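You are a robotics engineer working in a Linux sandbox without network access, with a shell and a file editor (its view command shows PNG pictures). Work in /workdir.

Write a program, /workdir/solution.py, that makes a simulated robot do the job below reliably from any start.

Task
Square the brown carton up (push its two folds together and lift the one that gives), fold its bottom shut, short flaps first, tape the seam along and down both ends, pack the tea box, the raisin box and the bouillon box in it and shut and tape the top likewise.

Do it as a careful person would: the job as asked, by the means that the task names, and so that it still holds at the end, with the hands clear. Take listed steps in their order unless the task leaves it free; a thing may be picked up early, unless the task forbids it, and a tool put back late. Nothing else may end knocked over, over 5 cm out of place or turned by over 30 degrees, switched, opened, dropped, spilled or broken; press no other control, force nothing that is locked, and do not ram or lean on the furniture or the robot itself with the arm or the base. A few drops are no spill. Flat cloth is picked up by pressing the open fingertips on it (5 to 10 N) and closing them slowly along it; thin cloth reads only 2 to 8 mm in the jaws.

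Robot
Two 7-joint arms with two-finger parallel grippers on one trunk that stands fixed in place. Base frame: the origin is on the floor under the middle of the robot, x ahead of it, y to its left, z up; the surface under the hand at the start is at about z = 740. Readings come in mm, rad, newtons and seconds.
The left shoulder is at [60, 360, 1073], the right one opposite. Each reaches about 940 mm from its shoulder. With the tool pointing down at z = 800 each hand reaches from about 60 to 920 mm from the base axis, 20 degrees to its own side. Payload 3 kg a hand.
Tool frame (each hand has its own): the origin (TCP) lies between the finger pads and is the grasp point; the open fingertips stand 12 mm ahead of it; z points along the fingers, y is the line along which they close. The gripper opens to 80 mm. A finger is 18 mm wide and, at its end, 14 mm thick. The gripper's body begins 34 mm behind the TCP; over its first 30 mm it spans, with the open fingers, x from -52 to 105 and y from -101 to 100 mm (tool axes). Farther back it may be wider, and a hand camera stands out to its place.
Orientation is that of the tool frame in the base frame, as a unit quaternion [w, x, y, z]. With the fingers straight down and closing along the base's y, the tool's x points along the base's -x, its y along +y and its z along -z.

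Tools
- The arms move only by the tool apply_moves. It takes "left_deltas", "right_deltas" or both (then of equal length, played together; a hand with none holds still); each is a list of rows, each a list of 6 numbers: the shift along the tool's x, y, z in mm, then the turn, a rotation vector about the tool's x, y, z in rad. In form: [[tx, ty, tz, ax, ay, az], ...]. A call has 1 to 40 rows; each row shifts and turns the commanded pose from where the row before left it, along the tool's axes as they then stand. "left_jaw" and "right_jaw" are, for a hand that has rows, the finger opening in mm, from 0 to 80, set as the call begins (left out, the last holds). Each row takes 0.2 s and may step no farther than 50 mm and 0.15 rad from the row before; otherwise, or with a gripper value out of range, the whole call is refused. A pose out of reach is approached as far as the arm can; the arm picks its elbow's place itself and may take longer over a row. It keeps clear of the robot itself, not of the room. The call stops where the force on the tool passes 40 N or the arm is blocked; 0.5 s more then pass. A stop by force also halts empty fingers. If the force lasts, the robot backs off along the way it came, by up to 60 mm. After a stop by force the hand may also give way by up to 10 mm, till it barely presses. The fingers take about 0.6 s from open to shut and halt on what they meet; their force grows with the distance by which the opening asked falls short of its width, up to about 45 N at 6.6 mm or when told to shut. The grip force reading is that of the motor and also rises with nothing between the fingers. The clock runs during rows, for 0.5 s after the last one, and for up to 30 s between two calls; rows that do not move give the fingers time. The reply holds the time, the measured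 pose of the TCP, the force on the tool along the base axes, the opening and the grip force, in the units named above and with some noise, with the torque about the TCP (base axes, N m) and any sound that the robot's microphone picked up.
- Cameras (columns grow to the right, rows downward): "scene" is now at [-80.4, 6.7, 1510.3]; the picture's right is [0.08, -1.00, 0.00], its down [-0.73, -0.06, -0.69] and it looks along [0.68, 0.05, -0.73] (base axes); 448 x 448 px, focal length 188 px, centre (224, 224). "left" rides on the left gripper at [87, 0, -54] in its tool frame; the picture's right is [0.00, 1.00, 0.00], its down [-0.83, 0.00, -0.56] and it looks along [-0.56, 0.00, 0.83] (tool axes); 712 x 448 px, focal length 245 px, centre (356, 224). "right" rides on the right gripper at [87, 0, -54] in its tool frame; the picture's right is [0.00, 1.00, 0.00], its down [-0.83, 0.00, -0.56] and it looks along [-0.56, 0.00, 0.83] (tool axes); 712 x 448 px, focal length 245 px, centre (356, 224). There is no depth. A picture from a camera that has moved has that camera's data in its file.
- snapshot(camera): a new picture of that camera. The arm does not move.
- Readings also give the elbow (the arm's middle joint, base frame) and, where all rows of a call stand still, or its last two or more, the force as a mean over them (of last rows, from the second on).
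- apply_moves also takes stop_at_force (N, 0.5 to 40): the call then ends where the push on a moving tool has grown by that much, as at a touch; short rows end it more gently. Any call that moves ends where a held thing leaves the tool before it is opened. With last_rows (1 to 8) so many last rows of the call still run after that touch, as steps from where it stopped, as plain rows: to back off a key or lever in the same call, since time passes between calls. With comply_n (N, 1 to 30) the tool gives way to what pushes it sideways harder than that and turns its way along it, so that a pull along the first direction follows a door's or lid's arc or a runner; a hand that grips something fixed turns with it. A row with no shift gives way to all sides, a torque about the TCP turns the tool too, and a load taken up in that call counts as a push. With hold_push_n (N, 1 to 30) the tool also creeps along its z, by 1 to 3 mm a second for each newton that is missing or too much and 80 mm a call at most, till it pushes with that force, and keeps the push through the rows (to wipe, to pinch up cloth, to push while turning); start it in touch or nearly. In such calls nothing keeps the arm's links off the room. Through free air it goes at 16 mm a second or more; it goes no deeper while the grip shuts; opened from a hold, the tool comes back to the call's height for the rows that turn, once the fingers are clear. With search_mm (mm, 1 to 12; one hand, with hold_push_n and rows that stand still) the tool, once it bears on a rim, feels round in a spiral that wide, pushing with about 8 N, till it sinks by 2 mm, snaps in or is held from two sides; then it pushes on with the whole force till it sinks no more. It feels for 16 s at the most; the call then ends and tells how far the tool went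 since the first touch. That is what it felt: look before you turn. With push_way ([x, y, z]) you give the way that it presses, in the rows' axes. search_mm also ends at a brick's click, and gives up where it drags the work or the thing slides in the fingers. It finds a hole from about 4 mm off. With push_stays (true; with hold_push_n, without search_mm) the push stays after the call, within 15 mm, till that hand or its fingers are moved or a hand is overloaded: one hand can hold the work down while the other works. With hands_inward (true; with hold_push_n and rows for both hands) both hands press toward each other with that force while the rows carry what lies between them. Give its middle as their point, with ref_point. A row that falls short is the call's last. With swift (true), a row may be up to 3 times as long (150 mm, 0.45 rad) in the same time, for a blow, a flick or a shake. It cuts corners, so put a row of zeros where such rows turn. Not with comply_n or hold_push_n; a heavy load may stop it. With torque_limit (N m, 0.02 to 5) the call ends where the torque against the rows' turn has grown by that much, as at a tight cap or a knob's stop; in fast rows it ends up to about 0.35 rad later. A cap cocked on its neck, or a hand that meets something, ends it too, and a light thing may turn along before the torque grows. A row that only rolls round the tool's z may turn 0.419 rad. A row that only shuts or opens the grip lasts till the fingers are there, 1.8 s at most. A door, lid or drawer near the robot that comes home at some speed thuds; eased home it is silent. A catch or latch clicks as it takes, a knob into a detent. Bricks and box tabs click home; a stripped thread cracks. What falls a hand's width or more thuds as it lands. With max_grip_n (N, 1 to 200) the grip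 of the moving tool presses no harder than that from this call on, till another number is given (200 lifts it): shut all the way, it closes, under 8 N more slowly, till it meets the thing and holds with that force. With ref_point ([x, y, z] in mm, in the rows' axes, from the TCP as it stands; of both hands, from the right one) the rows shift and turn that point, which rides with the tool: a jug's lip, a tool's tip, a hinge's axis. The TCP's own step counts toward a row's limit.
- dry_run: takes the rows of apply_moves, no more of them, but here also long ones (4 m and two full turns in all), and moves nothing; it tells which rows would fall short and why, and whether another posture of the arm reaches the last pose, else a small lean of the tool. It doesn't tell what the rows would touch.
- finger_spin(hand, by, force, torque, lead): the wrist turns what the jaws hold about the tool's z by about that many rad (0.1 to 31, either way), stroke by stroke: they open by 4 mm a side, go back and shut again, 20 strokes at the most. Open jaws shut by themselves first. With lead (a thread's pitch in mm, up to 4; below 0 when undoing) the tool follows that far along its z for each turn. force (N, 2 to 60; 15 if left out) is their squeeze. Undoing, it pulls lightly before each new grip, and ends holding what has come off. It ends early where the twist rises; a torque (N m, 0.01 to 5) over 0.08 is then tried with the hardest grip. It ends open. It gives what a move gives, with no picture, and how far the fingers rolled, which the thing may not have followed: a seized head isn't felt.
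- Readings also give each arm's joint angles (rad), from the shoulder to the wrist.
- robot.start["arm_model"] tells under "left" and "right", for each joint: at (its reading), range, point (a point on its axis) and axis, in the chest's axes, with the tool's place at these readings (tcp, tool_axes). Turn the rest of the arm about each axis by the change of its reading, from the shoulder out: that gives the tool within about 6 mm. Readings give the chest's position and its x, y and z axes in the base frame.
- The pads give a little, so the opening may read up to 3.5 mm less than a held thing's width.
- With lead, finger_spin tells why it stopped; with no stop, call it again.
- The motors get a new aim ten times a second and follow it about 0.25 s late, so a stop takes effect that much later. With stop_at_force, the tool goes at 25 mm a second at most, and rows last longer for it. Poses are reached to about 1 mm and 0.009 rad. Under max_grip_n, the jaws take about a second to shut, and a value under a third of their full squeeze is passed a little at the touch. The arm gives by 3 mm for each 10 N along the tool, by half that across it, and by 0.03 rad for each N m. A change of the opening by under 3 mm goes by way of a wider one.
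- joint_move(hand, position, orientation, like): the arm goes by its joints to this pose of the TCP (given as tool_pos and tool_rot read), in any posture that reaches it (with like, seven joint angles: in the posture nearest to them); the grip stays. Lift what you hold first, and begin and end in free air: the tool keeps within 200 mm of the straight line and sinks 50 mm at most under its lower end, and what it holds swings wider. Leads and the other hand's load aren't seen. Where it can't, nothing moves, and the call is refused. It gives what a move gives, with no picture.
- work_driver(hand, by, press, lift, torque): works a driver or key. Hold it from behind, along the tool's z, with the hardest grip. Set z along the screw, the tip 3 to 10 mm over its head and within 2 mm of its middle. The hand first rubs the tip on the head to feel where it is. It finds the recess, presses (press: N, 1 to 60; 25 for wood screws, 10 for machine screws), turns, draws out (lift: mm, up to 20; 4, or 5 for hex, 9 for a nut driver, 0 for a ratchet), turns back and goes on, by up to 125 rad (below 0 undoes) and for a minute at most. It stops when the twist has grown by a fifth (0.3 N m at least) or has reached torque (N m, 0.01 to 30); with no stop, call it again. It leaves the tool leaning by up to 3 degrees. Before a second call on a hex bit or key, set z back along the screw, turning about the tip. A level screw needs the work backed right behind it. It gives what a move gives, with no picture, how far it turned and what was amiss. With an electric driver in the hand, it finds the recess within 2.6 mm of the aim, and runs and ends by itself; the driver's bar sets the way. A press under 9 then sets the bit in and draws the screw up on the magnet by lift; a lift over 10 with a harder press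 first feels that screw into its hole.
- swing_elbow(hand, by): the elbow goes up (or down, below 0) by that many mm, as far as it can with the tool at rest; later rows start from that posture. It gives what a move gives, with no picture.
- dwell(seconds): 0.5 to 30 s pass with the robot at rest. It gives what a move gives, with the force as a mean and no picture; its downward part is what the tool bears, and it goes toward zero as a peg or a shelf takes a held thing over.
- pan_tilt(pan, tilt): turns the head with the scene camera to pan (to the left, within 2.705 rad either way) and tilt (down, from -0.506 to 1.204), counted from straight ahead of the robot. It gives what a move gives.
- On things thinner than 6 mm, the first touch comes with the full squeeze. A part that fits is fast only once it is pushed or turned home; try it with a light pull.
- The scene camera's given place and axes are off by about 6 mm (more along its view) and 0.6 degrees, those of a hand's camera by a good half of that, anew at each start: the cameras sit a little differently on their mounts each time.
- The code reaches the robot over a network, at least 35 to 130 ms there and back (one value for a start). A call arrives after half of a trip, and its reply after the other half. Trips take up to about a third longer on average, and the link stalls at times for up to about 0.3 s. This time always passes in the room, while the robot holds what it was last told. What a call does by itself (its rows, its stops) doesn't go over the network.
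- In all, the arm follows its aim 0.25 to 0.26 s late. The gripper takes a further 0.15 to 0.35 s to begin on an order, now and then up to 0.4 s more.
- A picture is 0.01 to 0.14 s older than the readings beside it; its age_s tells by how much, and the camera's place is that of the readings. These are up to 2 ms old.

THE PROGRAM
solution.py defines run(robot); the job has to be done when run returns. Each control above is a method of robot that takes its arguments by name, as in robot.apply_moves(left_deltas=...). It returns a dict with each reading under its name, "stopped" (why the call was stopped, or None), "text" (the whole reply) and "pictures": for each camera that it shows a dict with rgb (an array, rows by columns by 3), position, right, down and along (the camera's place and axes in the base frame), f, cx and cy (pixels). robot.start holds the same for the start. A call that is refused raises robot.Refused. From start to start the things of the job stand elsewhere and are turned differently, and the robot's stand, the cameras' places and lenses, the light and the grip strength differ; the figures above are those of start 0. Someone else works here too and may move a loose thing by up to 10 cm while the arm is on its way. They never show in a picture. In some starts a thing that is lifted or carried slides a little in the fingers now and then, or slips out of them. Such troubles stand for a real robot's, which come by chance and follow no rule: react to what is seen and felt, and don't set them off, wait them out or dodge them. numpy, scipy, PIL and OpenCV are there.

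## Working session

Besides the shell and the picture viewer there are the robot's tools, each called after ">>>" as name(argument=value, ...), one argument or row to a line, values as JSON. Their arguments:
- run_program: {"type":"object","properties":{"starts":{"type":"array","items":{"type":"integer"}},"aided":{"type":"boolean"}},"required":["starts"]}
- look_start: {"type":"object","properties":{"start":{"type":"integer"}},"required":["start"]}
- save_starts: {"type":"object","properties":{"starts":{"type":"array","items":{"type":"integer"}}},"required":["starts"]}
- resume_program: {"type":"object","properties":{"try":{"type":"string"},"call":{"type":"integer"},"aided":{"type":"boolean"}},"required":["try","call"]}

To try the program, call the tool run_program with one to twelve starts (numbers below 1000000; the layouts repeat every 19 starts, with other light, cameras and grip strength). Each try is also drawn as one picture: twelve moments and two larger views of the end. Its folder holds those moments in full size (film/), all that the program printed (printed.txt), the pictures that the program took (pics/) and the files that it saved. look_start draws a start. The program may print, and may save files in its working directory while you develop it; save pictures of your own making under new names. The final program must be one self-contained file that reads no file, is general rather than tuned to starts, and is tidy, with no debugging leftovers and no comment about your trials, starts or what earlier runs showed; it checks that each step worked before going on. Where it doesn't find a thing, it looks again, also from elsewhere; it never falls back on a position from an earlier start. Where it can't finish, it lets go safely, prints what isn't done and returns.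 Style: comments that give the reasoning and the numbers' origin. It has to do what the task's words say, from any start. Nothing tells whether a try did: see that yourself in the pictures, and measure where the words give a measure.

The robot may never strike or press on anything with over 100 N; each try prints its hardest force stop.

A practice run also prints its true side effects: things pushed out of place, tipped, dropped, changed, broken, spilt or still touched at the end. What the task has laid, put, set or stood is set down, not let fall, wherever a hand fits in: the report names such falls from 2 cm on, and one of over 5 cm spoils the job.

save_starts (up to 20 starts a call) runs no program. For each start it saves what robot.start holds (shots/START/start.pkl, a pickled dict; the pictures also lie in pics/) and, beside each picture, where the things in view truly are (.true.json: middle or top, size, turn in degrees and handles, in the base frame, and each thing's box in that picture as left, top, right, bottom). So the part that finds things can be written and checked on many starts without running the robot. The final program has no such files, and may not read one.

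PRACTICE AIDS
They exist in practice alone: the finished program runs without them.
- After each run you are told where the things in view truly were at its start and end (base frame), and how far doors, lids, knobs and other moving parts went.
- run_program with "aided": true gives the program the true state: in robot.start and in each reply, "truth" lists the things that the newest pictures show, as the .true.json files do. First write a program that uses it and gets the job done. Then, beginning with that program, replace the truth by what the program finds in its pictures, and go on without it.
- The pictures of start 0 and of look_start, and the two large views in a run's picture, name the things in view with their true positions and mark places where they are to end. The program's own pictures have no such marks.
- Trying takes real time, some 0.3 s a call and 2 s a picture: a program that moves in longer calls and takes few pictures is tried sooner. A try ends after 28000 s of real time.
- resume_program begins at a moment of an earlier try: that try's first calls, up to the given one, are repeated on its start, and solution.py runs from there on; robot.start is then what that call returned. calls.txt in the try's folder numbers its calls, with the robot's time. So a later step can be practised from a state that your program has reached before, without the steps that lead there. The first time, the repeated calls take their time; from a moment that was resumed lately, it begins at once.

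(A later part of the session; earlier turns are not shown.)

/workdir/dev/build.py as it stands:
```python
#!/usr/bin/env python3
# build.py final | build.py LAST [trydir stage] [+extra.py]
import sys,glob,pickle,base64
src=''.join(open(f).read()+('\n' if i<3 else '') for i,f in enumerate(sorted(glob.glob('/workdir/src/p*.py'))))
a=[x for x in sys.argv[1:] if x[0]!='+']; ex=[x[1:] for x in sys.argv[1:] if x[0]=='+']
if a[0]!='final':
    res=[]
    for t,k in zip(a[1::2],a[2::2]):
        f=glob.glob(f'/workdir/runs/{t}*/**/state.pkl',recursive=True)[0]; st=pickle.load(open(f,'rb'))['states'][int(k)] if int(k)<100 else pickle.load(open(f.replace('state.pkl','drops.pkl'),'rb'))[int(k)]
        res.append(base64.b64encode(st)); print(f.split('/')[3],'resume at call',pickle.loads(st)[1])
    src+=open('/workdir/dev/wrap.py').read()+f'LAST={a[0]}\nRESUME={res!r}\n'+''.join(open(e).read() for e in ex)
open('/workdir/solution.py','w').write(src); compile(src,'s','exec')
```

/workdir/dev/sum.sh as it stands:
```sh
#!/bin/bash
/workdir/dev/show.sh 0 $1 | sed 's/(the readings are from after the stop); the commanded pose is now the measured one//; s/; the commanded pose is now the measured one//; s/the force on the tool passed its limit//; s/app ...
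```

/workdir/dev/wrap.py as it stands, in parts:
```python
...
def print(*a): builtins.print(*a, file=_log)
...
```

```bash
cd /workdir && cat dev/wrap.py dev/show.sh; python3 dev/build.py 99; nproc; df -h /workdir | tail -1; python3 -c "
for s in range(95,133): print(s, s%19, end=' | ')"
```

```text
# ================= DEV HARNESS =================
import builtins, pickle, base64, sys, time, traceback, json
np.set_printoptions(precision=1, suppress=True, linewidth=200)
_log = open("log.txt", "w", buffering=1)
def print(*a): builtins.print(*a, file=_log)
def iv(v): return "(" + ",".join(str(int(round(x))) for x in v) + ")"
class Proxy:
    def __init__(s, robot, n):
        s.r, s.n, s.start, s.Refused, s.T, s.last, s.t, s.pics = robot, n, robot.start, robot.Refused, {}, {}, 0, 0
    def truth(s, r):
        t = r.get("truth"); o = ""
        for e in (t["things"] if isinstance(t, dict) else t) if t else []:
            k = e["name"]; s.T[k] = dict(e, n=s.n)
            if "now" in e: v = "".join(w[0] for w in k.split()[2:]).upper().replace("BF", "b").replace("TF", "t") + f"={round(e['now'])} "; key = round(e["now"] / 3)
            elif k not in ("brown carton inside",):
                c = e.get('centre', e.get('top'))
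                v = f"{k.split()[-1 if 'box' not in k else 0]}{iv(c)}y{e.get('yaw', 0):.0f}{'t%s' % e['tilt'] if e.get('tilt') else ''} "; key = v
            else: continue
            if s.last.get(k) != key and not k.endswith(("back wall", "right wall")): o += v
            s.last[k] = key
        return o
    def __getattr__(s, name):
        f = getattr(s.r, name)
        def call(**a):
            r = f(**a); s.n += 1; JOINTS[s.n] = {k: v for k, v in r.items() if k.endswith(("angles", "elbow", "_pos", "_rot"))}; s.t = r.get("time", s.t); tr = s.truth(r)
            fr = [x for x in traceback.extract_stack()[:-1] if x.name not in ("call", "move", "go", "shift", "grip", "<listcomp>", "look", "carry", "roll")][-1]
            o = f" #{s.n} {s.t:.0f}s {fr.name}"
            if name == "snapshot":
                s.pics += 1; o += f" pic{s.pics} {a['camera']}"
            for h in SIDES:
                F = r.get(h + "_wrist_force")
                if F is not None and (h + "_deltas" in a or norm(F) > 4.5):
                    o += f" {h[0].upper()}{iv(r[h + '_tool_pos'])}" + (f"F{iv(F)}" if norm(F) > 1.8 else "") + f"w{r[h + '_width']:.0f}"
            if name == "joint_move": o += f" {a['hand']} {r[a['hand'] + '_joint angles']}"
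            if r.get("heard"): o += f" heard={r['heard']}"
            if r.get("stopped"): o += " TOUCH" if "as much as was asked" in r["stopped"] else " STOP " + r["stopped"][:200]
            ex = [l for l in r.get("text", "").split("\n") if l and l != "taken" and not any(l.startswith(k) for k in ("stops so far", "time:", "left_", "right_", "chest", "head pan", "left joints allow", "right joints allow", "heard", "stopped")) and "as much as was asked" not in l]
            print(o + (" | " + tr if tr else "") + (" >> " + " / ".join(ex)[:300] if ex else ""))
            return r
        return call
def draw(v, things):
    im = np.clip(v.rgb, 0, 255).astype(np.uint8)[:, :, ::-1].copy()
    for t in things:
        for p in outline(v, t)[4]: cv2.circle(im, (int(round(p[0] * 4)), int(round(p[1] * 4))), 4, (255, 0, 255), -1, cv2.LINE_AA, 2)
    return im
def versus(t):
    T = PX.T
    try:
        if t.name == "carton":
            if t.state[3] > 170:
                e = T["brown carton"]; c, yaw = vec(*e["centre"]) + 75 * heading(e["yaw"]), e["yaw"]
            else:
                e = T["brown carton left wall"]; L, R = vec(*e["centre"]), vec(*T["brown carton right wall"]["centre"]); c = (L + R) / 2; yaw = T["brown carton"]["yaw"]
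                if T["brown carton right wall"]["n"] < PX.n - 2: return ""
        else:
            e = T["red tape gun" if "gun" in t.name else t.name]; c, yaw = vec(*e["centre"]), e["yaw"]
        return " err(%.1f %.1f %.1f)" % (*(t.state[:2] - c[:2]), wrap(t.state[2] - yaw, 180))
    except KeyError: return ""
_fit, _find, _q = fit, Job.find, []
def fit(*a, **k):
    q = _fit(*a, **k); _q.append(round(q, 2)); return q
def find(self, thing, views, *a, **k):
    del _q[:]; before = pickle.dumps({k: v for k, v in thing.__dict__.items()}); ok = _find(self, thing, views, *a, **k)
    print(f"  FIND#{PX.n} {thing.name} {'ok' if ok else 'NO'} q{_q} {iv(thing.state)}{getattr(thing, 'roll', '') or ''}{versus(thing)}")
    cv2.imwrite(f"f{PX.n:03d}_{thing.name.split()[0]}.jpg", np.hstack([draw(v, [thing]) for v in views[-2:]]), [1, 80])
    FINDS.append(dict(n=PX.n, pic=PX.pics, count=len(views), cls=type(thing).__name__, before=before, after=thing.state.copy(), truth=dict(PX.T), mounts={h: m.copy() for h, m in self.rig.mounts.items()}, casts=self.rig.casts, table=self.table.__dict__))
    return ok
Job.find = find
_after = after
ERR = []
_move = Rig.move
def move(self, legs, *a, **k):
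    r = _move(self, legs, *a, **k)
    if not r and legs:
        for h, p in legs[-1].items():
            if norm(self.force(h)) < 1.5: e = row(p, self.pose(h)); ERR.append((norm(e[:3]), math.degrees(norm(e[3:]))))
    return r
Rig.move = move
FINDS = []; JOINTS = {}
def freeze(o):
    if type(o).__name__ in ("Job", "Rig", "Frame", "Gun", "Box", "Carton", "Table"):
        return ("@", type(o).__name__, {k: freeze(v) for k, v in o.__dict__.items() if k not in ("robot", "reply")})
    if isinstance(o, list): return [freeze(v) for v in o]
    return o
def thaw(o):
    if isinstance(o, tuple) and len(o) == 3 and isinstance(o[0], str) and o[0] == "@":
        x = object.__new__(globals()[o[1]]); x.__dict__.update({k: thaw(v) for k, v in o[2].items()}); return x
    if isinstance(o, list): return [thaw(v) for v in o]
    return o
def run(robot):
    global PX
    first, states = 0, {}
    if RESUME:
        first, n, st = min((pickle.loads(base64.b64decode(r)) for r in RESUME), key=lambda e: sum(norm((thaw(e[2]).rig.aim[h][0] - robot.start[h + "_tool_pos"])[:2]) for h in SIDES)); PX = Proxy(robot, n); job = Job(PX); old = thaw(st)
        job.rig.__dict__.update(old.__dict__.pop("rig").__dict__); job.__dict__.update(old.__dict__)
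    else:
        PX = Proxy(robot, 0); job = Job(PX)
    PX.truth(robot.start); STEPS = job.steps()
    try:
        for k in range(first, len(STEPS) + 1):
            states[k] = pickle.dumps((k, PX.n, freeze(job)))
            if k > LAST or k == len(STEPS): break
            print(f"== {k} {STEPS[k][0]} (call {PX.n}, {PX.t:.0f}s) corner", PX.T.get("brown carton left wall", {}).get("now"))
            job.attempt(*STEPS[k])
            if k == 0: print("  CAL", job.table.__dict__, *[m for m in job.rig.mounts.values()], *[t.name[:4] + versus(t) for t in [job.carton, job.gun] + job.boxes])
        EXTRA(job)
        print(f"== END ok {PX.t:.0f}s"); builtins.print("ok")
    except Exception as e:
        print(f"== FAIL in {k}: {e!r}"[:300]); builtins.print("FAIL", k, repr(e)[:150])
        if not isinstance(e, Trouble): print(traceback.format_exc()[-900:])
        for c in ("scene", "left", "right"): PX.snapshot(camera=c)
    print("ERR", np.percentile(ERR, (50, 90, 100), axis=0).T.round(2).tolist() if ERR else "")
    pickle.dump(dict(states=states, finds=FINDS, joints=JOINTS), open("state.pkl", "wb"))
def EXTRA(job): pass
Box.home = None
#!/bin/bash
# show.sh [tail] : summary of the last run's tries
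cd /workdir; date +%T; n=${2:-$(ls runs | tail -1 | cut -d_ -f1)}
for d in runs/${n}_*; do echo "## $d"; grep -E 'STOP|NO q|slipped|thud|>>|Trying|Cut short' $d/log.txt | cut -c1-330 | head -8; grep -E '^== ' $d/log.txt | tail -2;  if [ "${1:-0}" != 0 ]; then sed '/== FAIL/q' $d/log.txt | tail -$1 | cut -c1-260; fi; done
2
/dev/vda        252G  3.4G   78G   5% /
95 0 | 96 1 | 97 2 | 98 3 | 99 4 | 100 5 | 101 6 | 102 7 | 103 8 | 104 9 | 105 10 | 106 11 | 107 12 | 108 13 | 109 14 | 110 15 | 111 16 | 112 17 | 113 18 | 114 0 | 115 1 | 116 2 | 117 3 | 118 4 | 119 5 | 120 6 | 121 7 | 122 8 | 123 9 | 124 10 | 125 11 | 126 12 | 127 13 | 128 14 | 129 15 | 130 16 | 131 17 | 132 18 | 
```

>>> run_program(
  starts=[96,97,106,109,113,98,100,101,104,111],
  aided=true,
)

```text
start 96: the program ran to its end; ended at 682 s after 309 calls; force stops 0; side effects: none; picture: runs/082_start96/film.png
truly, at the start (base frame, mm): brown carton middle [773.0, -269.0, 742.0], turned -111.0 degrees; tea box middle [723.0, 14.0, 760.0], turned 32.0 degrees; brown carton inside top [731.0, -253.0, 818.0], turned -111.0 degrees; raisin box middle [832.0, -16.0, 755.0], turned -99.0 degrees; bouillon box middle [746.0, 189.0, 756.0], turned 85.0 degrees; brown carton back bottom flap middle [635.0, -376.0, 751.0], turned to 0.0 degrees (shut 90.0, open 0.0); brown carton right bottom flap middle [628.0, -405.0, 744.0], turned to -0.0 degrees (shut 90.0, open 0.0); brown carton front bottom flap middle [690.0, -237.0, 742.0], turned to 0.0 degrees (shut 90.0, open 0.0); brown carton left bottom flap middle [705.0, -210.0, 748.0], turned to 0.0 degrees (shut 90.0, open 0.0); brown carton back wall middle [718.0, -409.0, 751.0], turned to 178.0 degrees (shut 90.0, open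 0.0); brown carton left wall middle [784.0, -241.0, 748.0], turned to 2.0 degrees (shut 90.0, open 0.0)
truly, at the end (base frame, mm): brown carton middle [667.0, 51.0, 792.0], turned 1.0 degrees; brown carton front top flap middle [667.0, 13.0, 843.0], turned to 90.3 degrees (shut 90.0, open 0.0); brown carton back top flap middle [675.0, -64.0, 843.0], turned to 90.1 degrees (shut 90.0, open 0.0); brown carton left top flap middle [602.0, -25.0, 839.0], turned to 90.0 degrees (shut 90.0, open 0.0); brown carton back wall middle [675.0, -102.0, 792.0], turned to 92.5 degrees (shut 90.0, open 0.0); brown carton right top flap middle [740.0, -26.0, 839.0], turned to 90.0 degrees (shut 90.0, open 0.0); brown carton left wall middle [564.0, -27.0, 792.0], turned to 87.5 degrees (shut 90.0, open 0.0); brown carton right wall middle [778.0, -24.0, 792.0], turned to 87.5 degrees (shut 90.0, open 0.0)
truly, parts that move: brown carton back bottom flap turns from 90 (shut) to 0 (open) degrees: 0 at the start, -0.9 to 90.3 on the way, 90 at the end; brown carton right bottom flap turns from 90 (shut) to 0 (open) degrees: -0 at the start, -0 to 114.6 on the way, 89.7 at the end; brown carton front bottom flap turns from 90 (shut) to 0 (open) degrees: 0 at the start, -1.3 to 90.3 on the way, 90 at the end; brown carton left bottom flap turns from 90 (shut) to 0 (open) degrees: 0 at the start, 0 to 112.4 on the way, 89.7 at the end; brown carton back wall turns from 90 (shut) to 0 (open) degrees: 178 at the start, 48.9 to 178 on the way, 92.5 at the end; brown carton left wall turns from 90 (shut) to 0 (open) degrees: 2 at the start, 2 to 131.1 on the way, 87.5 at the end; brown carton back top flap turns from 90 (shut) to 0 (open) degrees: 0 at the start, -0.9 to 90.3 on the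 way, 90.1 at the end; brown carton front top flap turns from 90 (shut) to 0 (open) degrees: 0 at the start, -126.5 to 90.3 on the way, 90.3 at the end
ok

start 97: the program ran to its end; ended at 697 s after 329 calls; force stops 0; side effects: none; picture: runs/082_start97/film.png
truly, at the start (base frame, mm): brown carton middle [651.0, -151.0, 742.0], turned -89.0 degrees; tea box middle [619.0, 147.0, 760.0], turned -176.0 degrees; brown carton inside top [606.0, -152.0, 818.0], turned -89.0 degrees; raisin box middle [745.0, 49.0, 755.0], turned 168.0 degrees; bouillon box middle [765.0, 165.0, 756.0], turned -156.0 degrees; brown carton back bottom flap middle [566.0, -303.0, 751.0], turned to 0.0 degrees (shut 90.0, open 0.0); brown carton front bottom flap middle [562.0, -153.0, 742.0], turned to 0.0 degrees (shut 90.0, open 0.0); brown carton left bottom flap middle [565.0, -123.0, 748.0], turned to 0.0 degrees (shut 90.0, open 0.0); brown carton back wall middle [655.0, -301.0, 751.0], turned to 178.0 degrees (shut 90.0, open 0.0); brown carton left wall middle [650.0, -121.0, 748.0], turned to 2.0 degrees (shut 90.0, open 0.0); brown carton back top flap middle [744.0, -298.0, 751.0], turned to 0.0 degrees (shut 90.0, open 0.0); brown carton front top flap middle [740.0, -149.0, 742.0], turned to 0.0 degrees (shut 90.0, open 0.0); brown carton left top flap middle [735.0, -119.0, 748.0], turned to 0.0 degrees (shut 90.0, open 0.0)
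truly, at the end (base frame, mm): brown carton middle [642.0, 50.0, 792.0], turned 0.0 degrees; brown carton front top flap middle [643.0, 11.0, 843.0], turned to 90.3 degrees (shut 90.0, open 0.0); brown carton back top flap middle [650.0, -66.0, 843.0], turned to 90.1 degrees (shut 90.0, open 0.0); brown carton left top flap middle [577.0, -26.0, 839.0], turned to 90.0 degrees (shut 90.0, open 0.0); brown carton back wall middle [650.0, -104.0, 792.0], turned to 92.6 degrees (shut 90.0, open 0.0); brown carton right top flap middle [715.0, -28.0, 839.0], turned to 90.0 degrees (shut 90.0, open 0.0); brown carton left wall middle [539.0, -28.0, 792.0], turned to 87.4 degrees (shut 90.0, open 0.0); brown carton right wall middle [753.0, -27.0, 792.0], turned to 87.4 degrees (shut 90.0, open 0.0)
truly, parts that move: brown carton back bottom flap turns from 90 (shut) to 0 (open) degrees: 0 at the start, -1.1 to 90.3 on the way, 90 at the end; brown carton front bottom flap turns from 90 (shut) to 0 (open) degrees: 0 at the start, -1.5 to 90.3 on the way, 90 at the end; brown carton left bottom flap turns from 90 (shut) to 0 (open) degrees: 0 at the start, 0 to 112.6 on the way, 89.7 at the end; brown carton back wall turns from 90 (shut) to 0 (open) degrees: 178 at the start, 46.2 to 178 on the way, 92.6 at the end; brown carton left wall turns from 90 (shut) to 0 (open) degrees: 2 at the start, 2 to 133.9 on the way, 87.4 at the end; brown carton back top flap turns from 90 (shut) to 0 (open) degrees: 0 at the start, -1 to 90.3 on the way, 90.1 at the end; brown carton front top flap turns from 90 (shut) to 0 (open) degrees: 0 at the start, -126 to 90.3 on the way, 90.3 at the end; brown carton left top flap turns from 90 (shut) to 0 (open) degrees: 0 at the start,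 -116.6 to 111.9 on the way, 90 at the end
ok

start 106: the program ran to its end; ended at 708 s after 335 calls; force stops 0; side effects: none; picture: runs/082_start106/film.png
truly, at the start (base frame, mm): brown carton middle [687.0, -156.0, 742.0], turned -70.0 degrees; tea box middle [723.0, 234.0, 760.0], turned 23.0 degrees; brown carton inside top [645.0, -171.0, 818.0], turned -70.0 degrees; raisin box middle [677.0, 65.0, 755.0], turned 135.0 degrees; bouillon box middle [847.0, 206.0, 756.0], turned -61.0 degrees; brown carton left bottom flap middle [597.0, -156.0, 748.0], turned to 0.0 degrees (shut 90.0, open 0.0); brown carton front bottom flap middle [604.0, -185.0, 742.0], turned to 0.0 degrees (shut 90.0, open 0.0); brown carton back bottom flap middle [654.0, -327.0, 751.0], turned to 0.0 degrees (shut 90.0, open 0.0); brown carton left wall middle [677.0, -127.0, 748.0], turned to 2.0 degrees (shut 90.0, open 0.0); brown carton back wall middle [737.0, -297.0, 751.0], turned to 178.0 degrees (shut 90.0, open 0.0); brown carton left top flap middle [757.0, -99.0, 748.0], turned to 0.0 degrees (shut 90.0, open 0.0)
truly, at the end (base frame, mm): brown carton middle [667.0, 50.0, 792.0], turned 0.0 degrees; brown carton front top flap middle [667.0, 12.0, 843.0], turned to 90.3 degrees (shut 90.0, open 0.0); brown carton back top flap middle [674.0, -65.0, 843.0], turned to 90.1 degrees (shut 90.0, open 0.0); brown carton left top flap middle [602.0, -25.0, 839.0], turned to 90.0 degrees (shut 90.0, open 0.0); brown carton back wall middle [674.0, -103.0, 792.0], turned to 92.6 degrees (shut 90.0, open 0.0); brown carton right top flap middle [739.0, -28.0, 839.0], turned to 90.0 degrees (shut 90.0, open 0.0); brown carton left wall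 middle [564.0, -27.0, 792.0], turned to 87.4 degrees (shut 90.0, open 0.0); brown carton right wall middle [777.0, -26.0, 792.0], turned to 87.4 degrees (shut 90.0, open 0.0)
truly, parts that move: brown carton left bottom flap turns from 90 (shut) to 0 (open) degrees: 0 at the start, 0 to 111.5 on the way, 89.7 at the end; brown carton front bottom flap turns from 90 (shut) to 0 (open) degrees: 0 at the start, -1.1 to 90.3 on the way, 90 at the end; brown carton back bottom flap turns from 90 (shut) to 0 (open) degrees: 0 at the start, -1 to 90.3 on the way, 90 at the end; brown carton left wall turns from 90 (shut) to 0 (open) degrees: 2 at the start, 2 to 133.3 on the way, 87.4 at the end; brown carton back wall turns from 90 (shut) to 0 (open) degrees: 178 at the start, 46.7 to 178 on the way, 92.6 at the end; brown carton left top flap turns from 90 (shut) to 0 (open) degrees: 0 at the start, -116.6 to 115.5 on the way, 90 at the end; brown carton back top flap turns from 90 (shut) to 0 (open) degrees: 0 at the start, -0.7 to 90.3 on the way, 90.1 at the end; brown carton front top flap turns from 90 (shut) to 0 (open) degrees: 0 at the start, -124.8 to 90.3 on the way, 90.3 at the end
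ok

start 109: the program ran to its end; ended at 705 s after 315 calls; force stops 0; side effects: none; picture: runs/082_start109/film.png
truly, at the start (base frame, mm): brown carton middle [764.0, -213.0, 742.0], turned -100.0 degrees; tea box middle [736.0, 12.0, 760.0], turned 100.0 degrees; brown carton inside top [720.0, -206.0, 818.0], turned -100.0 degrees; raisin box middle [875.0, 80.0, 755.0], turned 5.0 degrees; bouillon box middle [754.0, 198.0, 756.0], turned -29.0 degrees; brown carton front bottom flap middle [676.0, -198.0, 742.0], turned to 0.0 degrees (shut 90.0, open 0.0); brown carton back bottom flap middle [650.0, -346.0, 751.0], turned to 0.0 degrees (shut 90.0, open 0.0); brown carton left bottom flap middle [685.0, -169.0, 748.0], turned to 0.0 degrees (shut 90.0, open 0.0); brown carton right bottom flap middle [649.0, -376.0, 744.0], turned to -0.0 degrees (shut 90.0, open 0.0); brown carton back wall middle [738.0, -361.0, 751.0], turned to 178.0 degrees (shut 90.0, open 0.0); brown carton left wall middle [769.0, -184.0, 748.0], turned to 2.0 degrees (shut 90.0, open 0.0); brown carton left top flap middle [852.0, -198.0, 748.0], turned to 0.0 degrees (shut 90.0, open 0.0); brown carton front top flap middle [851.0, -229.0, 742.0], turned to 0.0 degrees (shut 90.0, open 0.0); brown carton back top flap middle [825.0, -376.0, 751.0], turned to 0.0 degrees (shut 90.0, open 0.0)
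truly, at the end (base frame, mm): brown carton middle [670.0, 50.0, 792.0], turned 1.0 degrees; brown carton front top flap middle [671.0, 11.0, 843.0], turned to 90.3 degrees (shut 90.0, open 0.0); brown carton back top flap middle [678.0, -66.0, 843.0], turned to 90.1 degrees (shut 90.0, open 0.0); brown carton left top flap middle [606.0, -27.0, 839.0], turned to 90.0 degrees (shut 90.0, open 0.0); brown carton back wall middle [679.0, -104.0, 792.0], turned to 92.5 degrees (shut 90.0, open 0.0); brown carton right top flap middle [743.0, -28.0, 839.0], turned to 90.0 degrees (shut 90.0, open 0.0); brown carton left wall middle [568.0, -29.0, 792.0], turned to 87.5 degrees (shut 90.0, open 0.0); brown carton right wall middle [781.0, -25.0, 792.0], turned to 87.5 degrees (shut 90.0, open 0.0)
truly, parts that move: brown carton front bottom flap turns from 90 (shut) to 0 (open) degrees: 0 at the start, -1.3 to 90.3 on the way, 90 at the end; brown carton back bottom flap turns from 90 (shut) to 0 (open) degrees: 0 at the start, -0.8 to 90.3 on the way, 90 at the end; brown carton left bottom flap turns from 90 (shut) to 0 (open) degrees: 0 at the start, 0 to 113.4 on the way, 89.7 at the end; brown carton right bottom flap turns from 90 (shut) to 0 (open) degrees: -0 at the start, -0 to 112.9 on the way, 89.7 at the end; brown carton back wall turns from 90 (shut) to 0 (open) degrees: 178 at the start, 49.1 to 178 on the way, 92.5 at the end; brown carton left wall turns from 90 (shut) to 0 (open) degrees: 2 at the start, 2 to 130.9 on the way, 87.5 at the end; brown carton left top flap turns from 90 (shut) to 0 (open) degrees: 0 at the start, -117.1 to 112.9 on the way, 90 at the end; brown carton front top flap turns from 90 (shut) to 0 (open) degrees: 0 at the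 start, -126.1 to 90.3 on the way, 90.3 at the end
ok

start 113: the program ran to its end; ended at 715 s after 317 calls; force stops 0; side effects: none; picture: runs/082_start113/film.png
truly, at the start (base frame, mm): brown carton middle [727.0, -218.0, 742.0], turned -88.0 degrees; tea box middle [663.0, 27.0, 760.0], turned 178.0 degrees; brown carton inside top [682.0, -220.0, 818.0], turned -88.0 degrees; raisin box middle [834.0, 49.0, 755.0], turned -6.0 degrees; bouillon box middle [707.0, 115.0, 756.0], turned 171.0 degrees; brown carton front bottom flap middle [638.0, -221.0, 742.0], turned to 0.0 degrees (shut 90.0, open 0.0); brown carton back bottom flap middle [644.0, -371.0, 751.0], turned to 0.0 degrees (shut 90.0, open 0.0); brown carton left bottom flap middle [641.0, -191.0, 748.0], turned to 0.0 degrees (shut 90.0, open 0.0); brown carton back wall middle [733.0, -368.0, 751.0], turned to 178.0 degrees (shut 90.0, open 0.0); brown carton left wall middle [726.0, -188.0, 748.0], turned to 2.0 degrees (shut 90.0, open 0.0); brown carton left top flap middle [811.0, -184.0, 748.0], turned to 0.0 degrees (shut 90.0, open 0.0); brown carton front top flap middle [816.0, -214.0, 742.0], turned to 0.0 degrees (shut 90.0, open 0.0); brown carton back top flap middle [822.0, -364.0, 751.0], turned to 0.0 degrees (shut 90.0, open 0.0)
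truly, at the end (base frame, mm): brown carton middle [664.0, 47.0, 792.0], turned 1.0 degrees; brown carton front top flap middle [665.0, 9.0, 843.0], turned to 90.3 degrees (shut 90.0, open 0.0); brown carton back top flap middle [672.0, -68.0, 843.0], turned to 90.1 degrees (shut 90.0, open 0.0); brown carton left top flap middle [600.0, -29.0, 839.0], turned to 90.0 degrees (shut 90.0, open 0.0); brown carton back wall middle [673.0, -106.0, 792.0], turned to 92.6 degrees (shut 90.0, open 0.0); brown carton right top flap middle [737.0, -30.0, 839.0], turned to 90.0 degrees (shut 90.0, open 0.0); brown carton left wall middle [562.0, -31.0, 792.0], turned to 87.4 degrees (shut 90.0, open 0.0); brown carton right wall middle [775.0, -28.0, 792.0], turned to 87.4 degrees (shut 90.0, open 0.0)
truly, parts that move: brown carton front bottom flap turns from 90 (shut) to 0 (open) degrees: 0 at the start, -0.9 to 90.3 on the way, 90 at the end; brown carton back bottom flap turns from 90 (shut) to 0 (open) degrees: 0 at the start, -0.6 to 90.3 on the way, 90 at the end; brown carton left bottom flap turns from 90 (shut) to 0 (open) degrees: 0 at the start, 0 to 110.9 on the way, 89.7 at the end; brown carton back wall turns from 90 (shut) to 0 (open) degrees: 178 at the start, 45.9 to 178 on the way, 92.6 at the end; brown carton left wall turns from 90 (shut) to 0 (open) degrees: 2 at the start, 2 to 134.1 on the way, 87.4 at the end; brown carton left top flap turns from 90 (shut) to 0 (open) degrees: 0 at the start, -118.5 to 115.2 on the way, 90 at the end; brown carton front top flap turns from 90 (shut) to 0 (open) degrees: 0 at the start, -127.7 to 90.3 on the way, 90.3 at the end; brown carton back top flap turns from 90 (shut) to 0 (open) degrees: 0 at the start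, -1 to 90.3 on the way, 90.1 at the end
ok

start 98: the program ran to its end; ended at 670 s after 314 calls; force stops 0; side effects: none; picture: runs/082_start98/film.png
truly, at the start (base frame, mm): brown carton middle [690.0, -118.0, 742.0], turned -78.0 degrees; tea box middle [630.0, 177.0, 760.0], turned 78.0 degrees; brown carton inside top [646.0, -127.0, 818.0], turned -78.0 degrees; raisin box middle [734.0, 76.0, 755.0], turned 23.0 degrees; bouillon box middle [729.0, 185.0, 756.0], turned -151.0 degrees; brown carton back bottom flap middle [634.0, -283.0, 751.0], turned to 0.0 degrees (shut 90.0, open 0.0); brown carton front bottom flap middle [603.0, -136.0, 742.0], turned to 0.0 degrees (shut 90.0, open 0.0); brown carton left bottom flap middle [601.0, -106.0, 748.0], turned to 0.0 degrees (shut 90.0, open 0.0); brown carton back wall middle [721.0, -265.0, 751.0], turned to 178.0 degrees (shut 90.0, open 0.0); brown carton left wall middle [684.0, -89.0, 748.0], turned to 2.0 degrees (shut 90.0, open 0.0); brown carton back top flap middle [808.0, -246.0, 751.0], turned to 0.0 degrees (shut 90.0, open 0.0); brown carton left top flap middle [767.0, -71.0, 748.0], turned to 0.0 degrees (shut 90.0, open 0.0); brown carton front top flap middle [777.0, -100.0, 742.0], turned to 0.0 degrees (shut 90.0, open 0.0)
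truly, at the end (base frame, mm): brown carton middle [642.0, 50.0, 792.0], turned 1.0 degrees; brown carton front top flap middle [642.0, 12.0, 843.0], turned to 90.3 degrees (shut 90.0, open 0.0); brown carton back top flap middle [649.0, -65.0, 843.0], turned to 90.1 degrees (shut 90.0, open 0.0); brown carton left top flap middle [577.0, -26.0, 839.0], turned to 90.0 degrees (shut 90.0, open 0.0); brown carton back wall middle [650.0, -103.0, 792.0], turned to 92.6 degrees (shut 90.0, open 0.0); brown carton right top flap middle [714.0, -27.0, 839.0], turned to 90.0 degrees (shut 90.0, open 0.0); brown carton left wall middle [539.0, -28.0, 792.0], turned to 87.4 degrees (shut 90.0, open 0.0); brown carton right wall middle [753.0, -25.0, 792.0], turned to 87.4 degrees (shut 90.0, open 0.0)
truly, parts that move: brown carton back bottom flap turns from 90 (shut) to 0 (open) degrees: 0 at the start, -1.1 to 90.3 on the way, 90 at the end; brown carton front bottom flap turns from 90 (shut) to 0 (open) degrees: 0 at the start, -1 to 90.3 on the way, 90 at the end; brown carton left bottom flap turns from 90 (shut) to 0 (open) degrees: 0 at the start, 0 to 113.6 on the way, 89.7 at the end; brown carton back wall turns from 90 (shut) to 0 (open) degrees: 178 at the start, 49.4 to 178 on the way, 92.6 at the end; brown carton left wall turns from 90 (shut) to 0 (open) degrees: 2 at the start, 2 to 130.6 on the way, 87.4 at the end; brown carton back top flap turns from 90 (shut) to 0 (open) degrees: 0 at the start, -1 to 90.3 on the way, 90.1 at the end; brown carton left top flap turns from 90 (shut) to 0 (open) degrees: 0 at the start, -117.2 to 115.4 on the way, 90 at the end; brown carton front top flap turns from 90 (shut) to 0 (open) degrees: 0 at the start, -126.1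 to 90.3 on the way, 90.3 at the end
ok

start 100: the program ran to its end; ended at 738 s after 348 calls; force stops 0; side effects: none; picture: runs/082_start100/film.png
truly, at the start (base frame, mm): brown carton middle [720.0, -195.0, 742.0], turned -90.0 degrees; tea box middle [591.0, 68.0, 760.0], turned 70.0 degrees; brown carton inside top [675.0, -195.0, 818.0], turned -90.0 degrees; raisin box middle [767.0, 200.0, 755.0], turned 56.0 degrees; bouillon box middle [791.0, 104.0, 756.0], turned 174.0 degrees; brown carton back bottom flap middle [631.0, -345.0, 751.0], turned to 0.0 degrees (shut 90.0, open 0.0); brown carton back wall middle [720.0, -345.0, 751.0], turned to 178.0 degrees (shut 90.0, open 0.0); brown carton front bottom flap middle [631.0, -195.0, 742.0], turned to 0.0 degrees (shut 90.0, open 0.0); brown carton left bottom flap middle [635.0, -165.0, 748.0], turned to 0.0 degrees (shut 90.0, open 0.0); brown carton left wall middle [720.0, -165.0, 748.0], turned to 2.0 degrees (shut 90.0, open 0.0); brown carton back top flap middle [809.0, -345.0, 751.0], turned to 0.0 degrees (shut 90.0, open 0.0); brown carton front top flap middle [809.0, -195.0, 742.0], turned to 0.0 degrees (shut 90.0, open 0.0); brown carton left top flap middle [805.0, -165.0, 748.0], turned to 0.0 degrees (shut 90.0, open 0.0)
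truly, at the end (base frame, mm): brown carton middle [641.0, 49.0, 792.0], turned 0.0 degrees; brown carton front top flap middle [641.0, 11.0, 843.0], turned to 90.3 degrees (shut 90.0, open 0.0); brown carton back top flap middle [648.0, -66.0, 843.0], turned to 90.1 degrees (shut 90.0, open 0.0); brown carton left top flap middle [575.0, -26.0, 839.0], turned to 90.0 degrees (shut 90.0, open 0.0); brown carton back wall middle [648.0, -104.0, 792.0], turned to 92.6 degrees (shut 90.0, open 0.0); brown carton right top flap middle [713.0, -29.0, 839.0], turned to 90.0 degrees (shut 90.0, open 0.0); brown carton left wall middle [537.0, -28.0, 792.0], turned to 87.4 degrees (shut 90.0, open 0.0); brown carton right wall middle [751.0, -28.0, 792.0], turned to 87.4 degrees (shut 90.0, open 0.0)
truly, parts that move: brown carton back bottom flap turns from 90 (shut) to 0 (open) degrees: 0 at the start, -0.8 to 90.3 on the way, 90 at the end; brown carton back wall turns from 90 (shut) to 0 (open) degrees: 178 at the start, 47.4 to 178 on the way, 92.6 at the end; brown carton front bottom flap turns from 90 (shut) to 0 (open) degrees: 0 at the start, -1 to 90.3 on the way, 90 at the end; brown carton left bottom flap turns from 90 (shut) to 0 (open) degrees: 0 at the start, 0 to 116.9 on the way, 89.7 at the end; brown carton left wall turns from 90 (shut) to 0 (open) degrees: 2 at the start, 2 to 132.6 on the way, 87.4 at the end; brown carton back top flap turns from 90 (shut) to 0 (open) degrees: 0 at the start, -0.7 to 90.3 on the way, 90.1 at the end; brown carton front top flap turns from 90 (shut) to 0 (open) degrees: 0 at the start, -125.8 to 90.3 on the way, 90.3 at the end; brown carton left top flap turns from 90 (shut) to 0 (open) degrees: 0 at the start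, -117.9 to 114.6 on the way, 90 at the end
ok

start 101: the program ran to its end; ended at 722 s after 340 calls; force stops 0; side effects: none; picture: runs/082_start101/film.png
truly, at the start (base frame, mm): brown carton middle [665.0, -10.0, 742.0], turned -94.0 degrees; tea box middle [907.0, 113.0, 760.0], turned -10.0 degrees; brown carton inside top [620.0, -7.0, 818.0], turned -94.0 degrees; raisin box middle [873.0, 258.0, 755.0], turned 142.0 degrees; bouillon box middle [665.0, 230.0, 756.0], turned 61.0 degrees; brown carton back wall middle [653.0, -160.0, 751.0], turned to 178.0 degrees (shut 90.0, open 0.0); brown carton back bottom flap middle [565.0, -153.0, 751.0], turned to 0.0 degrees (shut 90.0, open 0.0); brown carton back top flap middle [742.0, -166.0, 751.0], turned to 0.0 degrees (shut 90.0, open 0.0); brown carton front bottom flap middle [576.0, -3.0, 742.0], turned to 0.0 degrees (shut 90.0, open 0.0); brown carton front top flap middle [753.0, -17.0, 742.0], turned to 0.0 degrees (shut 90.0, open 0.0); brown carton left wall middle [667.0, 20.0, 748.0], turned to 2.0 degrees (shut 90.0, open 0.0); brown carton left bottom flap middle [582.0, 26.0, 748.0], turned to 0.0 degrees (shut 90.0, open 0.0); brown carton left top flap middle [752.0, 14.0, 748.0], turned to 0.0 degrees (shut 90.0, open 0.0); red tape gun middle [774.0, -449.0, 769.0], turned 34.0 degrees
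truly, at the end (base frame, mm): brown carton middle [638.0, 50.0, 792.0], turned 1.0 degrees; brown carton front top flap middle [638.0, 12.0, 843.0], turned to 90.3 degrees (shut 90.0, open 0.0); brown carton back top flap middle [646.0, -65.0, 843.0], turned to 90.1 degrees (shut 90.0, open 0.0); brown carton left top flap middle [573.0, -26.0, 839.0], turned to 90.0 degrees (shut 90.0, open 0.0); brown carton back wall middle [646.0, -103.0, 792.0], turned to 92.6 degrees (shut 90.0, open 0.0); brown carton right top flap middle [711.0, -27.0, 839.0], turned to 90.0 degrees (shut 90.0, open 0.0); brown carton left wall middle [535.0, -28.0, 792.0], turned to 87.4 degrees (shut 90.0, open 0.0); brown carton right wall middle [749.0, -25.0, 792.0], turned to 87.4 degrees (shut 90.0, open 0.0); red tape gun middle [779.0, -451.0, 769.0], turned 35.0 degrees
truly, parts that move: brown carton back wall turns from 90 (shut) to 0 (open) degrees: 178 at the start, 49.3 to 178 on the way, 92.6 at the end; brown carton back bottom flap turns from 90 (shut) to 0 (open) degrees: 0 at the start, -0.8 to 90.3 on the way, 90 at the end; brown carton back top flap turns from 90 (shut) to 0 (open) degrees: 0 at the start, -1.1 to 90.3 on the way, 90.1 at the end; brown carton front bottom flap turns from 90 (shut) to 0 (open) degrees: 0 at the start, -0.8 to 90.3 on the way, 90 at the end; brown carton front top flap turns from 90 (shut) to 0 (open) degrees: 0 at the start, -125.3 to 90.3 on the way, 90.3 at the end; brown carton left wall turns from 90 (shut) to 0 (open) degrees: 2 at the start, 2 to 130.7 on the way, 87.4 at the end; brown carton left bottom flap turns from 90 (shut) to 0 (open) degrees: 0 at the start, 0 to 115.9 on the way, 89.7 at the end; brown carton left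 top flap turns from 90 (shut) to 0 (open) degrees: 0 at the start, -119.1 to 116.2 on the way, 90 at the end
ok

start 104: the program ran to its end; ended at 770 s after 355 calls; force stops 0; side effects: none; picture: runs/082_start104/film.png
truly, at the start (base frame, mm): tea box middle [590.0, -45.0, 760.0], turned -165.0 degrees; brown carton inside top [797.0, -231.0, 818.0], turned -172.0 degrees; raisin box middle [793.0, -64.0, 755.0], turned -75.0 degrees; bouillon box middle [754.0, 132.0, 756.0], turned 164.0 degrees; brown carton right wall middle [625.0, -301.0, 744.0], turned to 2.0 degrees (shut 90.0, open 0.0); brown carton right top flap middle [637.0, -385.0, 744.0], turned to -0.0 degrees (shut 90.0, open 0.0); brown carton back wall middle [655.0, -296.0, 751.0], turned to 178.0 degrees (shut 90.0, open 0.0); brown carton right bottom flap middle [613.0, -217.0, 744.0], turned to -0.0 degrees (shut 90.0, open 0.0); brown carton back top flap middle [668.0, -384.0, 751.0], turned to 0.0 degrees (shut 90.0, open 0.0); brown carton back bottom flap middle [642.0, -209.0, 751.0], turned to 0.0 degrees (shut 90.0, open 0.0)
truly, at the end (base frame, mm): brown carton middle [641.0, 51.0, 792.0], turned 1.0 degrees; brown carton front top flap middle [641.0, 12.0, 843.0], turned to 90.3 degrees (shut 90.0, open 0.0); brown carton back top flap middle [649.0, -65.0, 843.0], turned to 90.1 degrees (shut 90.0, open 0.0); brown carton left top flap middle [576.0, -25.0, 839.0], turned to 90.0 degrees (shut 90.0, open 0.0); brown carton back wall middle [649.0, -103.0, 792.0], turned to 92.6 degrees (shut 90.0, open 0.0); brown carton right top flap middle [714.0, -27.0, 839.0], turned to 90.0 degrees (shut 90.0, open 0.0); brown carton left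 wall middle [538.0, -27.0, 792.0], turned to 87.4 degrees (shut 90.0, open 0.0); brown carton right wall middle [752.0, -25.0, 792.0], turned to 87.4 degrees (shut 90.0, open 0.0)
truly, parts that move: brown carton right wall turns from 90 (shut) to 0 (open) degrees: 2 at the start, 2 to 133.9 on the way, 87.4 at the end; brown carton right top flap turns from 90 (shut) to 0 (open) degrees: -0 at the start, -117.1 to 112.1 on the way, 90 at the end; brown carton back wall turns from 90 (shut) to 0 (open) degrees: 178 at the start, 46.1 to 178 on the way, 92.6 at the end; brown carton right bottom flap turns from 90 (shut) to 0 (open) degrees: -0 at the start, -0 to 114.3 on the way, 89.7 at the end; brown carton back top flap turns from 90 (shut) to 0 (open) degrees: 0 at the start, -0.7 to 90.3 on the way, 90.1 at the end; brown carton back bottom flap turns from 90 (shut) to 0 (open) degrees: 0 at the start, -0.9 to 90.3 on the way, 90 at the end; brown carton front top flap turns from 90 (shut) to 0 (open) degrees: 0 at the start, -126 to 90.3 on the way, 90.3 at the end; brown carton left wall turns from 90 (shut) to 0 (open) degrees: 2 at the start, 2 to 133.9 on the way, 87.4 at the end
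ok

start 111: the program ran to its end; ended at 772 s after 386 calls; force stops 0; side effects: none; picture: runs/082_start111/film.png
truly, at the start (base frame, mm): brown carton middle [739.0, -147.0, 742.0], turned -129.0 degrees; tea box middle [664.0, 101.0, 760.0], turned 87.0 degrees; brown carton inside top [704.0, -119.0, 818.0], turned -129.0 degrees; raisin box middle [790.0, 109.0, 755.0], turned 85.0 degrees; bouillon box middle [839.0, 234.0, 756.0], turned -127.0 degrees; brown carton right bottom flap middle [561.0, -235.0, 744.0], turned to -0.0 degrees (shut 90.0, open 0.0); brown carton back bottom flap middle [576.0, -209.0, 751.0], turned to 0.0 degrees (shut 90.0, open 0.0); brown carton back wall middle [646.0, -264.0, 751.0], turned to 178.0 degrees (shut 90.0, open 0.0); brown carton back top flap middle [715.0, -320.0, 751.0], turned to 0.0 degrees (shut 90.0, open 0.0); brown carton front bottom flap middle [670.0, -92.0, 742.0], turned to 0.0 degrees (shut 90.0, open 0.0); brown carton left bottom flap middle [691.0, -71.0, 748.0], turned to 0.0 degrees (shut 90.0, open 0.0); brown carton left wall middle [758.0, -124.0, 748.0], turned to 2.0 degrees (shut 90.0, open 0.0); brown carton front top flap middle [809.0, -203.0, 742.0], turned to 0.0 degrees (shut 90.0, open 0.0)
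truly, at the end (base frame, mm): brown carton middle [642.0, 51.0, 792.0], turned 0.0 degrees; brown carton front top flap middle [642.0, 12.0, 843.0], turned to 90.3 degrees (shut 90.0, open 0.0); brown carton back top flap middle [649.0, -65.0, 843.0], turned to 90.1 degrees (shut 90.0, open 0.0); brown carton left top flap middle [577.0, -25.0, 839.0], turned to 90.0 degrees (shut 90.0, open 0.0); brown carton back wall middle [649.0, -103.0, 792.0], turned to 92.6 degrees (shut 90.0, open 0.0); brown carton right top flap middle [714.0, -28.0, 839.0], turned to 90.0 degrees (shut 90.0, open 0.0); brown carton left wall middle [539.0, -26.0, 792.0], turned to 87.4 degrees (shut 90.0, open 0.0); brown carton back bottom flap middle [649.0, -65.0, 742.0], turned to 90.0 degrees (shut 90.0, open 0.0); brown carton right wall middle [752.0, -26.0, 792.0], turned to 87.4 degrees (shut 90.0, open 0.0)
truly, parts that move: brown carton right bottom flap turns from 90 (shut) to 0 (open) degrees: -0 at the start, -0 to 114 on the way, 89.7 at the end; brown carton back bottom flap turns from 90 (shut) to 0 (open) degrees: 0 at the start, -0.5 to 90.3 on the way, 90 at the end; brown carton back wall turns from 90 (shut) to 0 (open) degrees: 178 at the start, 47.2 to 178 on the way, 92.6 at the end; brown carton back top flap turns from 90 (shut) to 0 (open) degrees: 0 at the start, -0.7 to 90.3 on the way, 90.1 at the end; brown carton front bottom flap turns from 90 (shut) to 0 (open) degrees: 0 at the start, -0.6 to 90.3 on the way, 90 at the end; brown carton left bottom flap turns from 90 (shut) to 0 (open) degrees: 0 at the start, 0 to 114.8 on the way, 89.7 at the end; brown carton left wall turns from 90 (shut) to 0 (open) degrees: 2 at the start, 2 to 132.8 on the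 way, 87.4 at the end; brown carton front top flap turns from 90 (shut) to 0 (open) degrees: 0 at the start, -124.3 to 90.3 on the way, 90.3 at the end
ok
```

```bash
cd /workdir && dev/sum.sh 082 | grep -v '^== 19' ; grep -h -E 'TAPE|SLOT' runs/082_*/log.txt | cut -c1-110
```

```text
01:17:16
## runs/082_start100
 #35 50s lower L(811,195,823)w14 STOP stopped in row 3 (left hand): the held thing left the tool
Something slipped out of the left hand.
== END ok 738s
## runs/082_start101
 #244 508s take L(644,420,938)w0 STOP stopped in row 6 (left hand): the held thing left the tool | tea(643,416,760)y-89 
Something slipped out of the left hand.
== END ok 722s
## runs/082_start104
Something slipped out of the right hand.
 #293 625s bring_gun L(602,-32,861)F(0,0,6)w79 R(678,-301,951)F(1,4,0)w0 STOP stopped in row 15 (right hand): the held thing left the tool | carton(643,46,792)y0t90 bouillon(700,-26,763)y88 gun(735,-384,769)y-28 
Something slipped out of the right hand.
Something slipped out of the right hand.
== END ok 770s
## runs/082_start106
 #118 231s bring_gun L(625,-31,936)F(2,0,5)w80 R(736,-443,883)w0 STOP stopped in row 8 (right hand): the held thing left the tool | Bb=88 Fb=88 gun(775,-497,769)y-5 
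Something slipped out of the right hand.
 #133 262s lower L(625,-32,938)F(0,1,5)w80 R(706,-348,1025)w0 STOP stopped in row 6 (right hand): the held thing left the tool | Bb=86 
Something slipped out of the right hand.
== END ok 708s
## runs/082_start109
== END ok 704s
## runs/082_start111
 #212 446s fetch_box L(644,204,951)w0 heard=thud STOP stopped in row 8 (left hand): the held thing left the tool | bouillon(640,230,756)y-68 
Something slipped out of the left hand.
 #247 496s fetch_box L(647,182,950)w6 heard=thud STOP stopped in row 11 (left hand): the held thing left the tool | bouillon(617,232,756)y-37 
Something slipped out of the left hand.
Something slipped out of the right hand.
== END ok 772s
## runs/082_start113
  FIND#9 carton NO q[0.08, 0.09, 0.06, 0.05, 0.09, 0.11, 0.06, 0.05, 0.07, 0.08, 0.07, 0.07, 0.07, 0.08, 0.05, 0.05] (810,-521,126,178,0,0,0,0) err(80.0 -228.5 33.9)
  FIND#9 raisin box NO q[0.0, 0.0, 0.0, 0.0, 0.0, 0.0, 0.0, 0.0] (769,-993,-21) err(-64.5 -1042.5 -15.4)
  FIND#9 bouillon box NO q[0.53, 0.5, 0.53, 0.0, 0.53, 0.33, 0.53, 0.25] (883,-1243,88) err(176.1 -1357.9 -83.0)
  FIND#9 tea box NO q[0.0, 0.0, 0.0, 0.0, 0.0, 0.0, 0.0, 0.0] (723,-920,-24) err(60.0 -947.0 -22.0)
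== END ok 715s
## runs/082_start96
== END ok 682s
## runs/082_start97
 #271 565s bring_gun L(604,-31,860)F(-1,-2,5)w80 R(693,-263,961)F(0,2,0)w0 STOP stopped in row 17 (right hand): the held thing left the tool | tea(648,-31,765)y90t4 bouillon(710,-29,763)y88 
Something slipped out of the right hand.
Something slipped out of the right hand.
== END ok 697s
## runs/082_start98
== END ok 670s
SLOT 1.64 0.05 89.8739979367264
TAPE [0.61, 0.58, 0.55, 0.59, 0.61, 0.61, 0.61] [0.41, 0.63]
TAPE [0.59, 0.56, 0.5, 0.56, 0.59, 0.58, 0.57] [0.4, 0.54]
SLOT 2.35 0.04 85.66781190001888
TAPE [0.56, 0.5, 0.54, 0.56, 0.54, 0.51, 0.44] [0.28, 0.53]
TAPE [0.55, 0.49, 0.53, 0.54, 0.53, 0.49, 0.41] [0.3, 0.51]
SLOT 2.36 0.54 8.13357590360919
TAPE [0.6, 0.55, 0.54, 0.56, 0.57, 0.57, 0.56] [0.32, 0.54]
TAPE [0.58, 0.55, 0.48, 0.54, 0.56, 0.56, 0.55] [0.32, 0.49]
SLOT 1.84 0.06 109.35184359695657
TAPE [0.65, 0.62, 0.53, 0.59, 0.6, 0.6, 0.57] [0.43, 0.67]
TAPE [0.6, 0.57, 0.51, 0.58, 0.6, 0.58, 0.53] [0.43, 0.63]
SLOT 1.58 0.04 80.05863578763594
TAPE [0.6, 0.54, 0.6, 0.62, 0.62, 0.61, 0.59] [0.4, 0.62]
TAPE [0.6, 0.57, 0.51, 0.59, 0.61, 0.6, 0.59] [0.41, 0.58]
SLOT 2.44 0.05 51.62869319393986
TAPE [0.65, 0.59, 0.58, 0.58, 0.57, 0.53, 0.46] [0.37, 0.54]
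TAPE [0.61, 0.56, 0.54, 0.57, 0.56, 0.52, 0.46] [0.4, 0.51]
SLOT 2.08 0.09 92.49165010122123
TAPE [0.61, 0.53, 0.53, 0.55, 0.56, 0.55, 0.53] [0.29, 0.54]
TAPE [0.57, 0.56, 0.51, 0.55, 0.56, 0.56, 0.53] [0.33, 0.56]
SLOT 2.29 0.04 68.60682328849487
TAPE [0.56, 0.49, 0.5, 0.54, 0.54, 0.51, 0.48] [0.32, 0.59]
TAPE [0.55, 0.52, 0.44, 0.51, 0.53, 0.51, 0.47] [0.35, 0.55]
SLOT 1.62 0.03 91.2093503431787
TAPE [0.59, 0.58, 0.63, 0.65, 0.65, 0.65, 0.65] [0.58, 0.63]
TAPE [0.57, 0.54, 0.59, 0.62, 0.62, 0.61, 0.59] [0.46, 0.63]
SLOT 2.2 0.05 102.10915606734602
TAPE [0.58, 0.54, 0.55, 0.6, 0.6, 0.59, 0.46] [0.43, 0.66]
TAPE [0.56, 0.52, 0.51, 0.57, 0.59, 0.56, 0.41] [0.41, 0.62]
```

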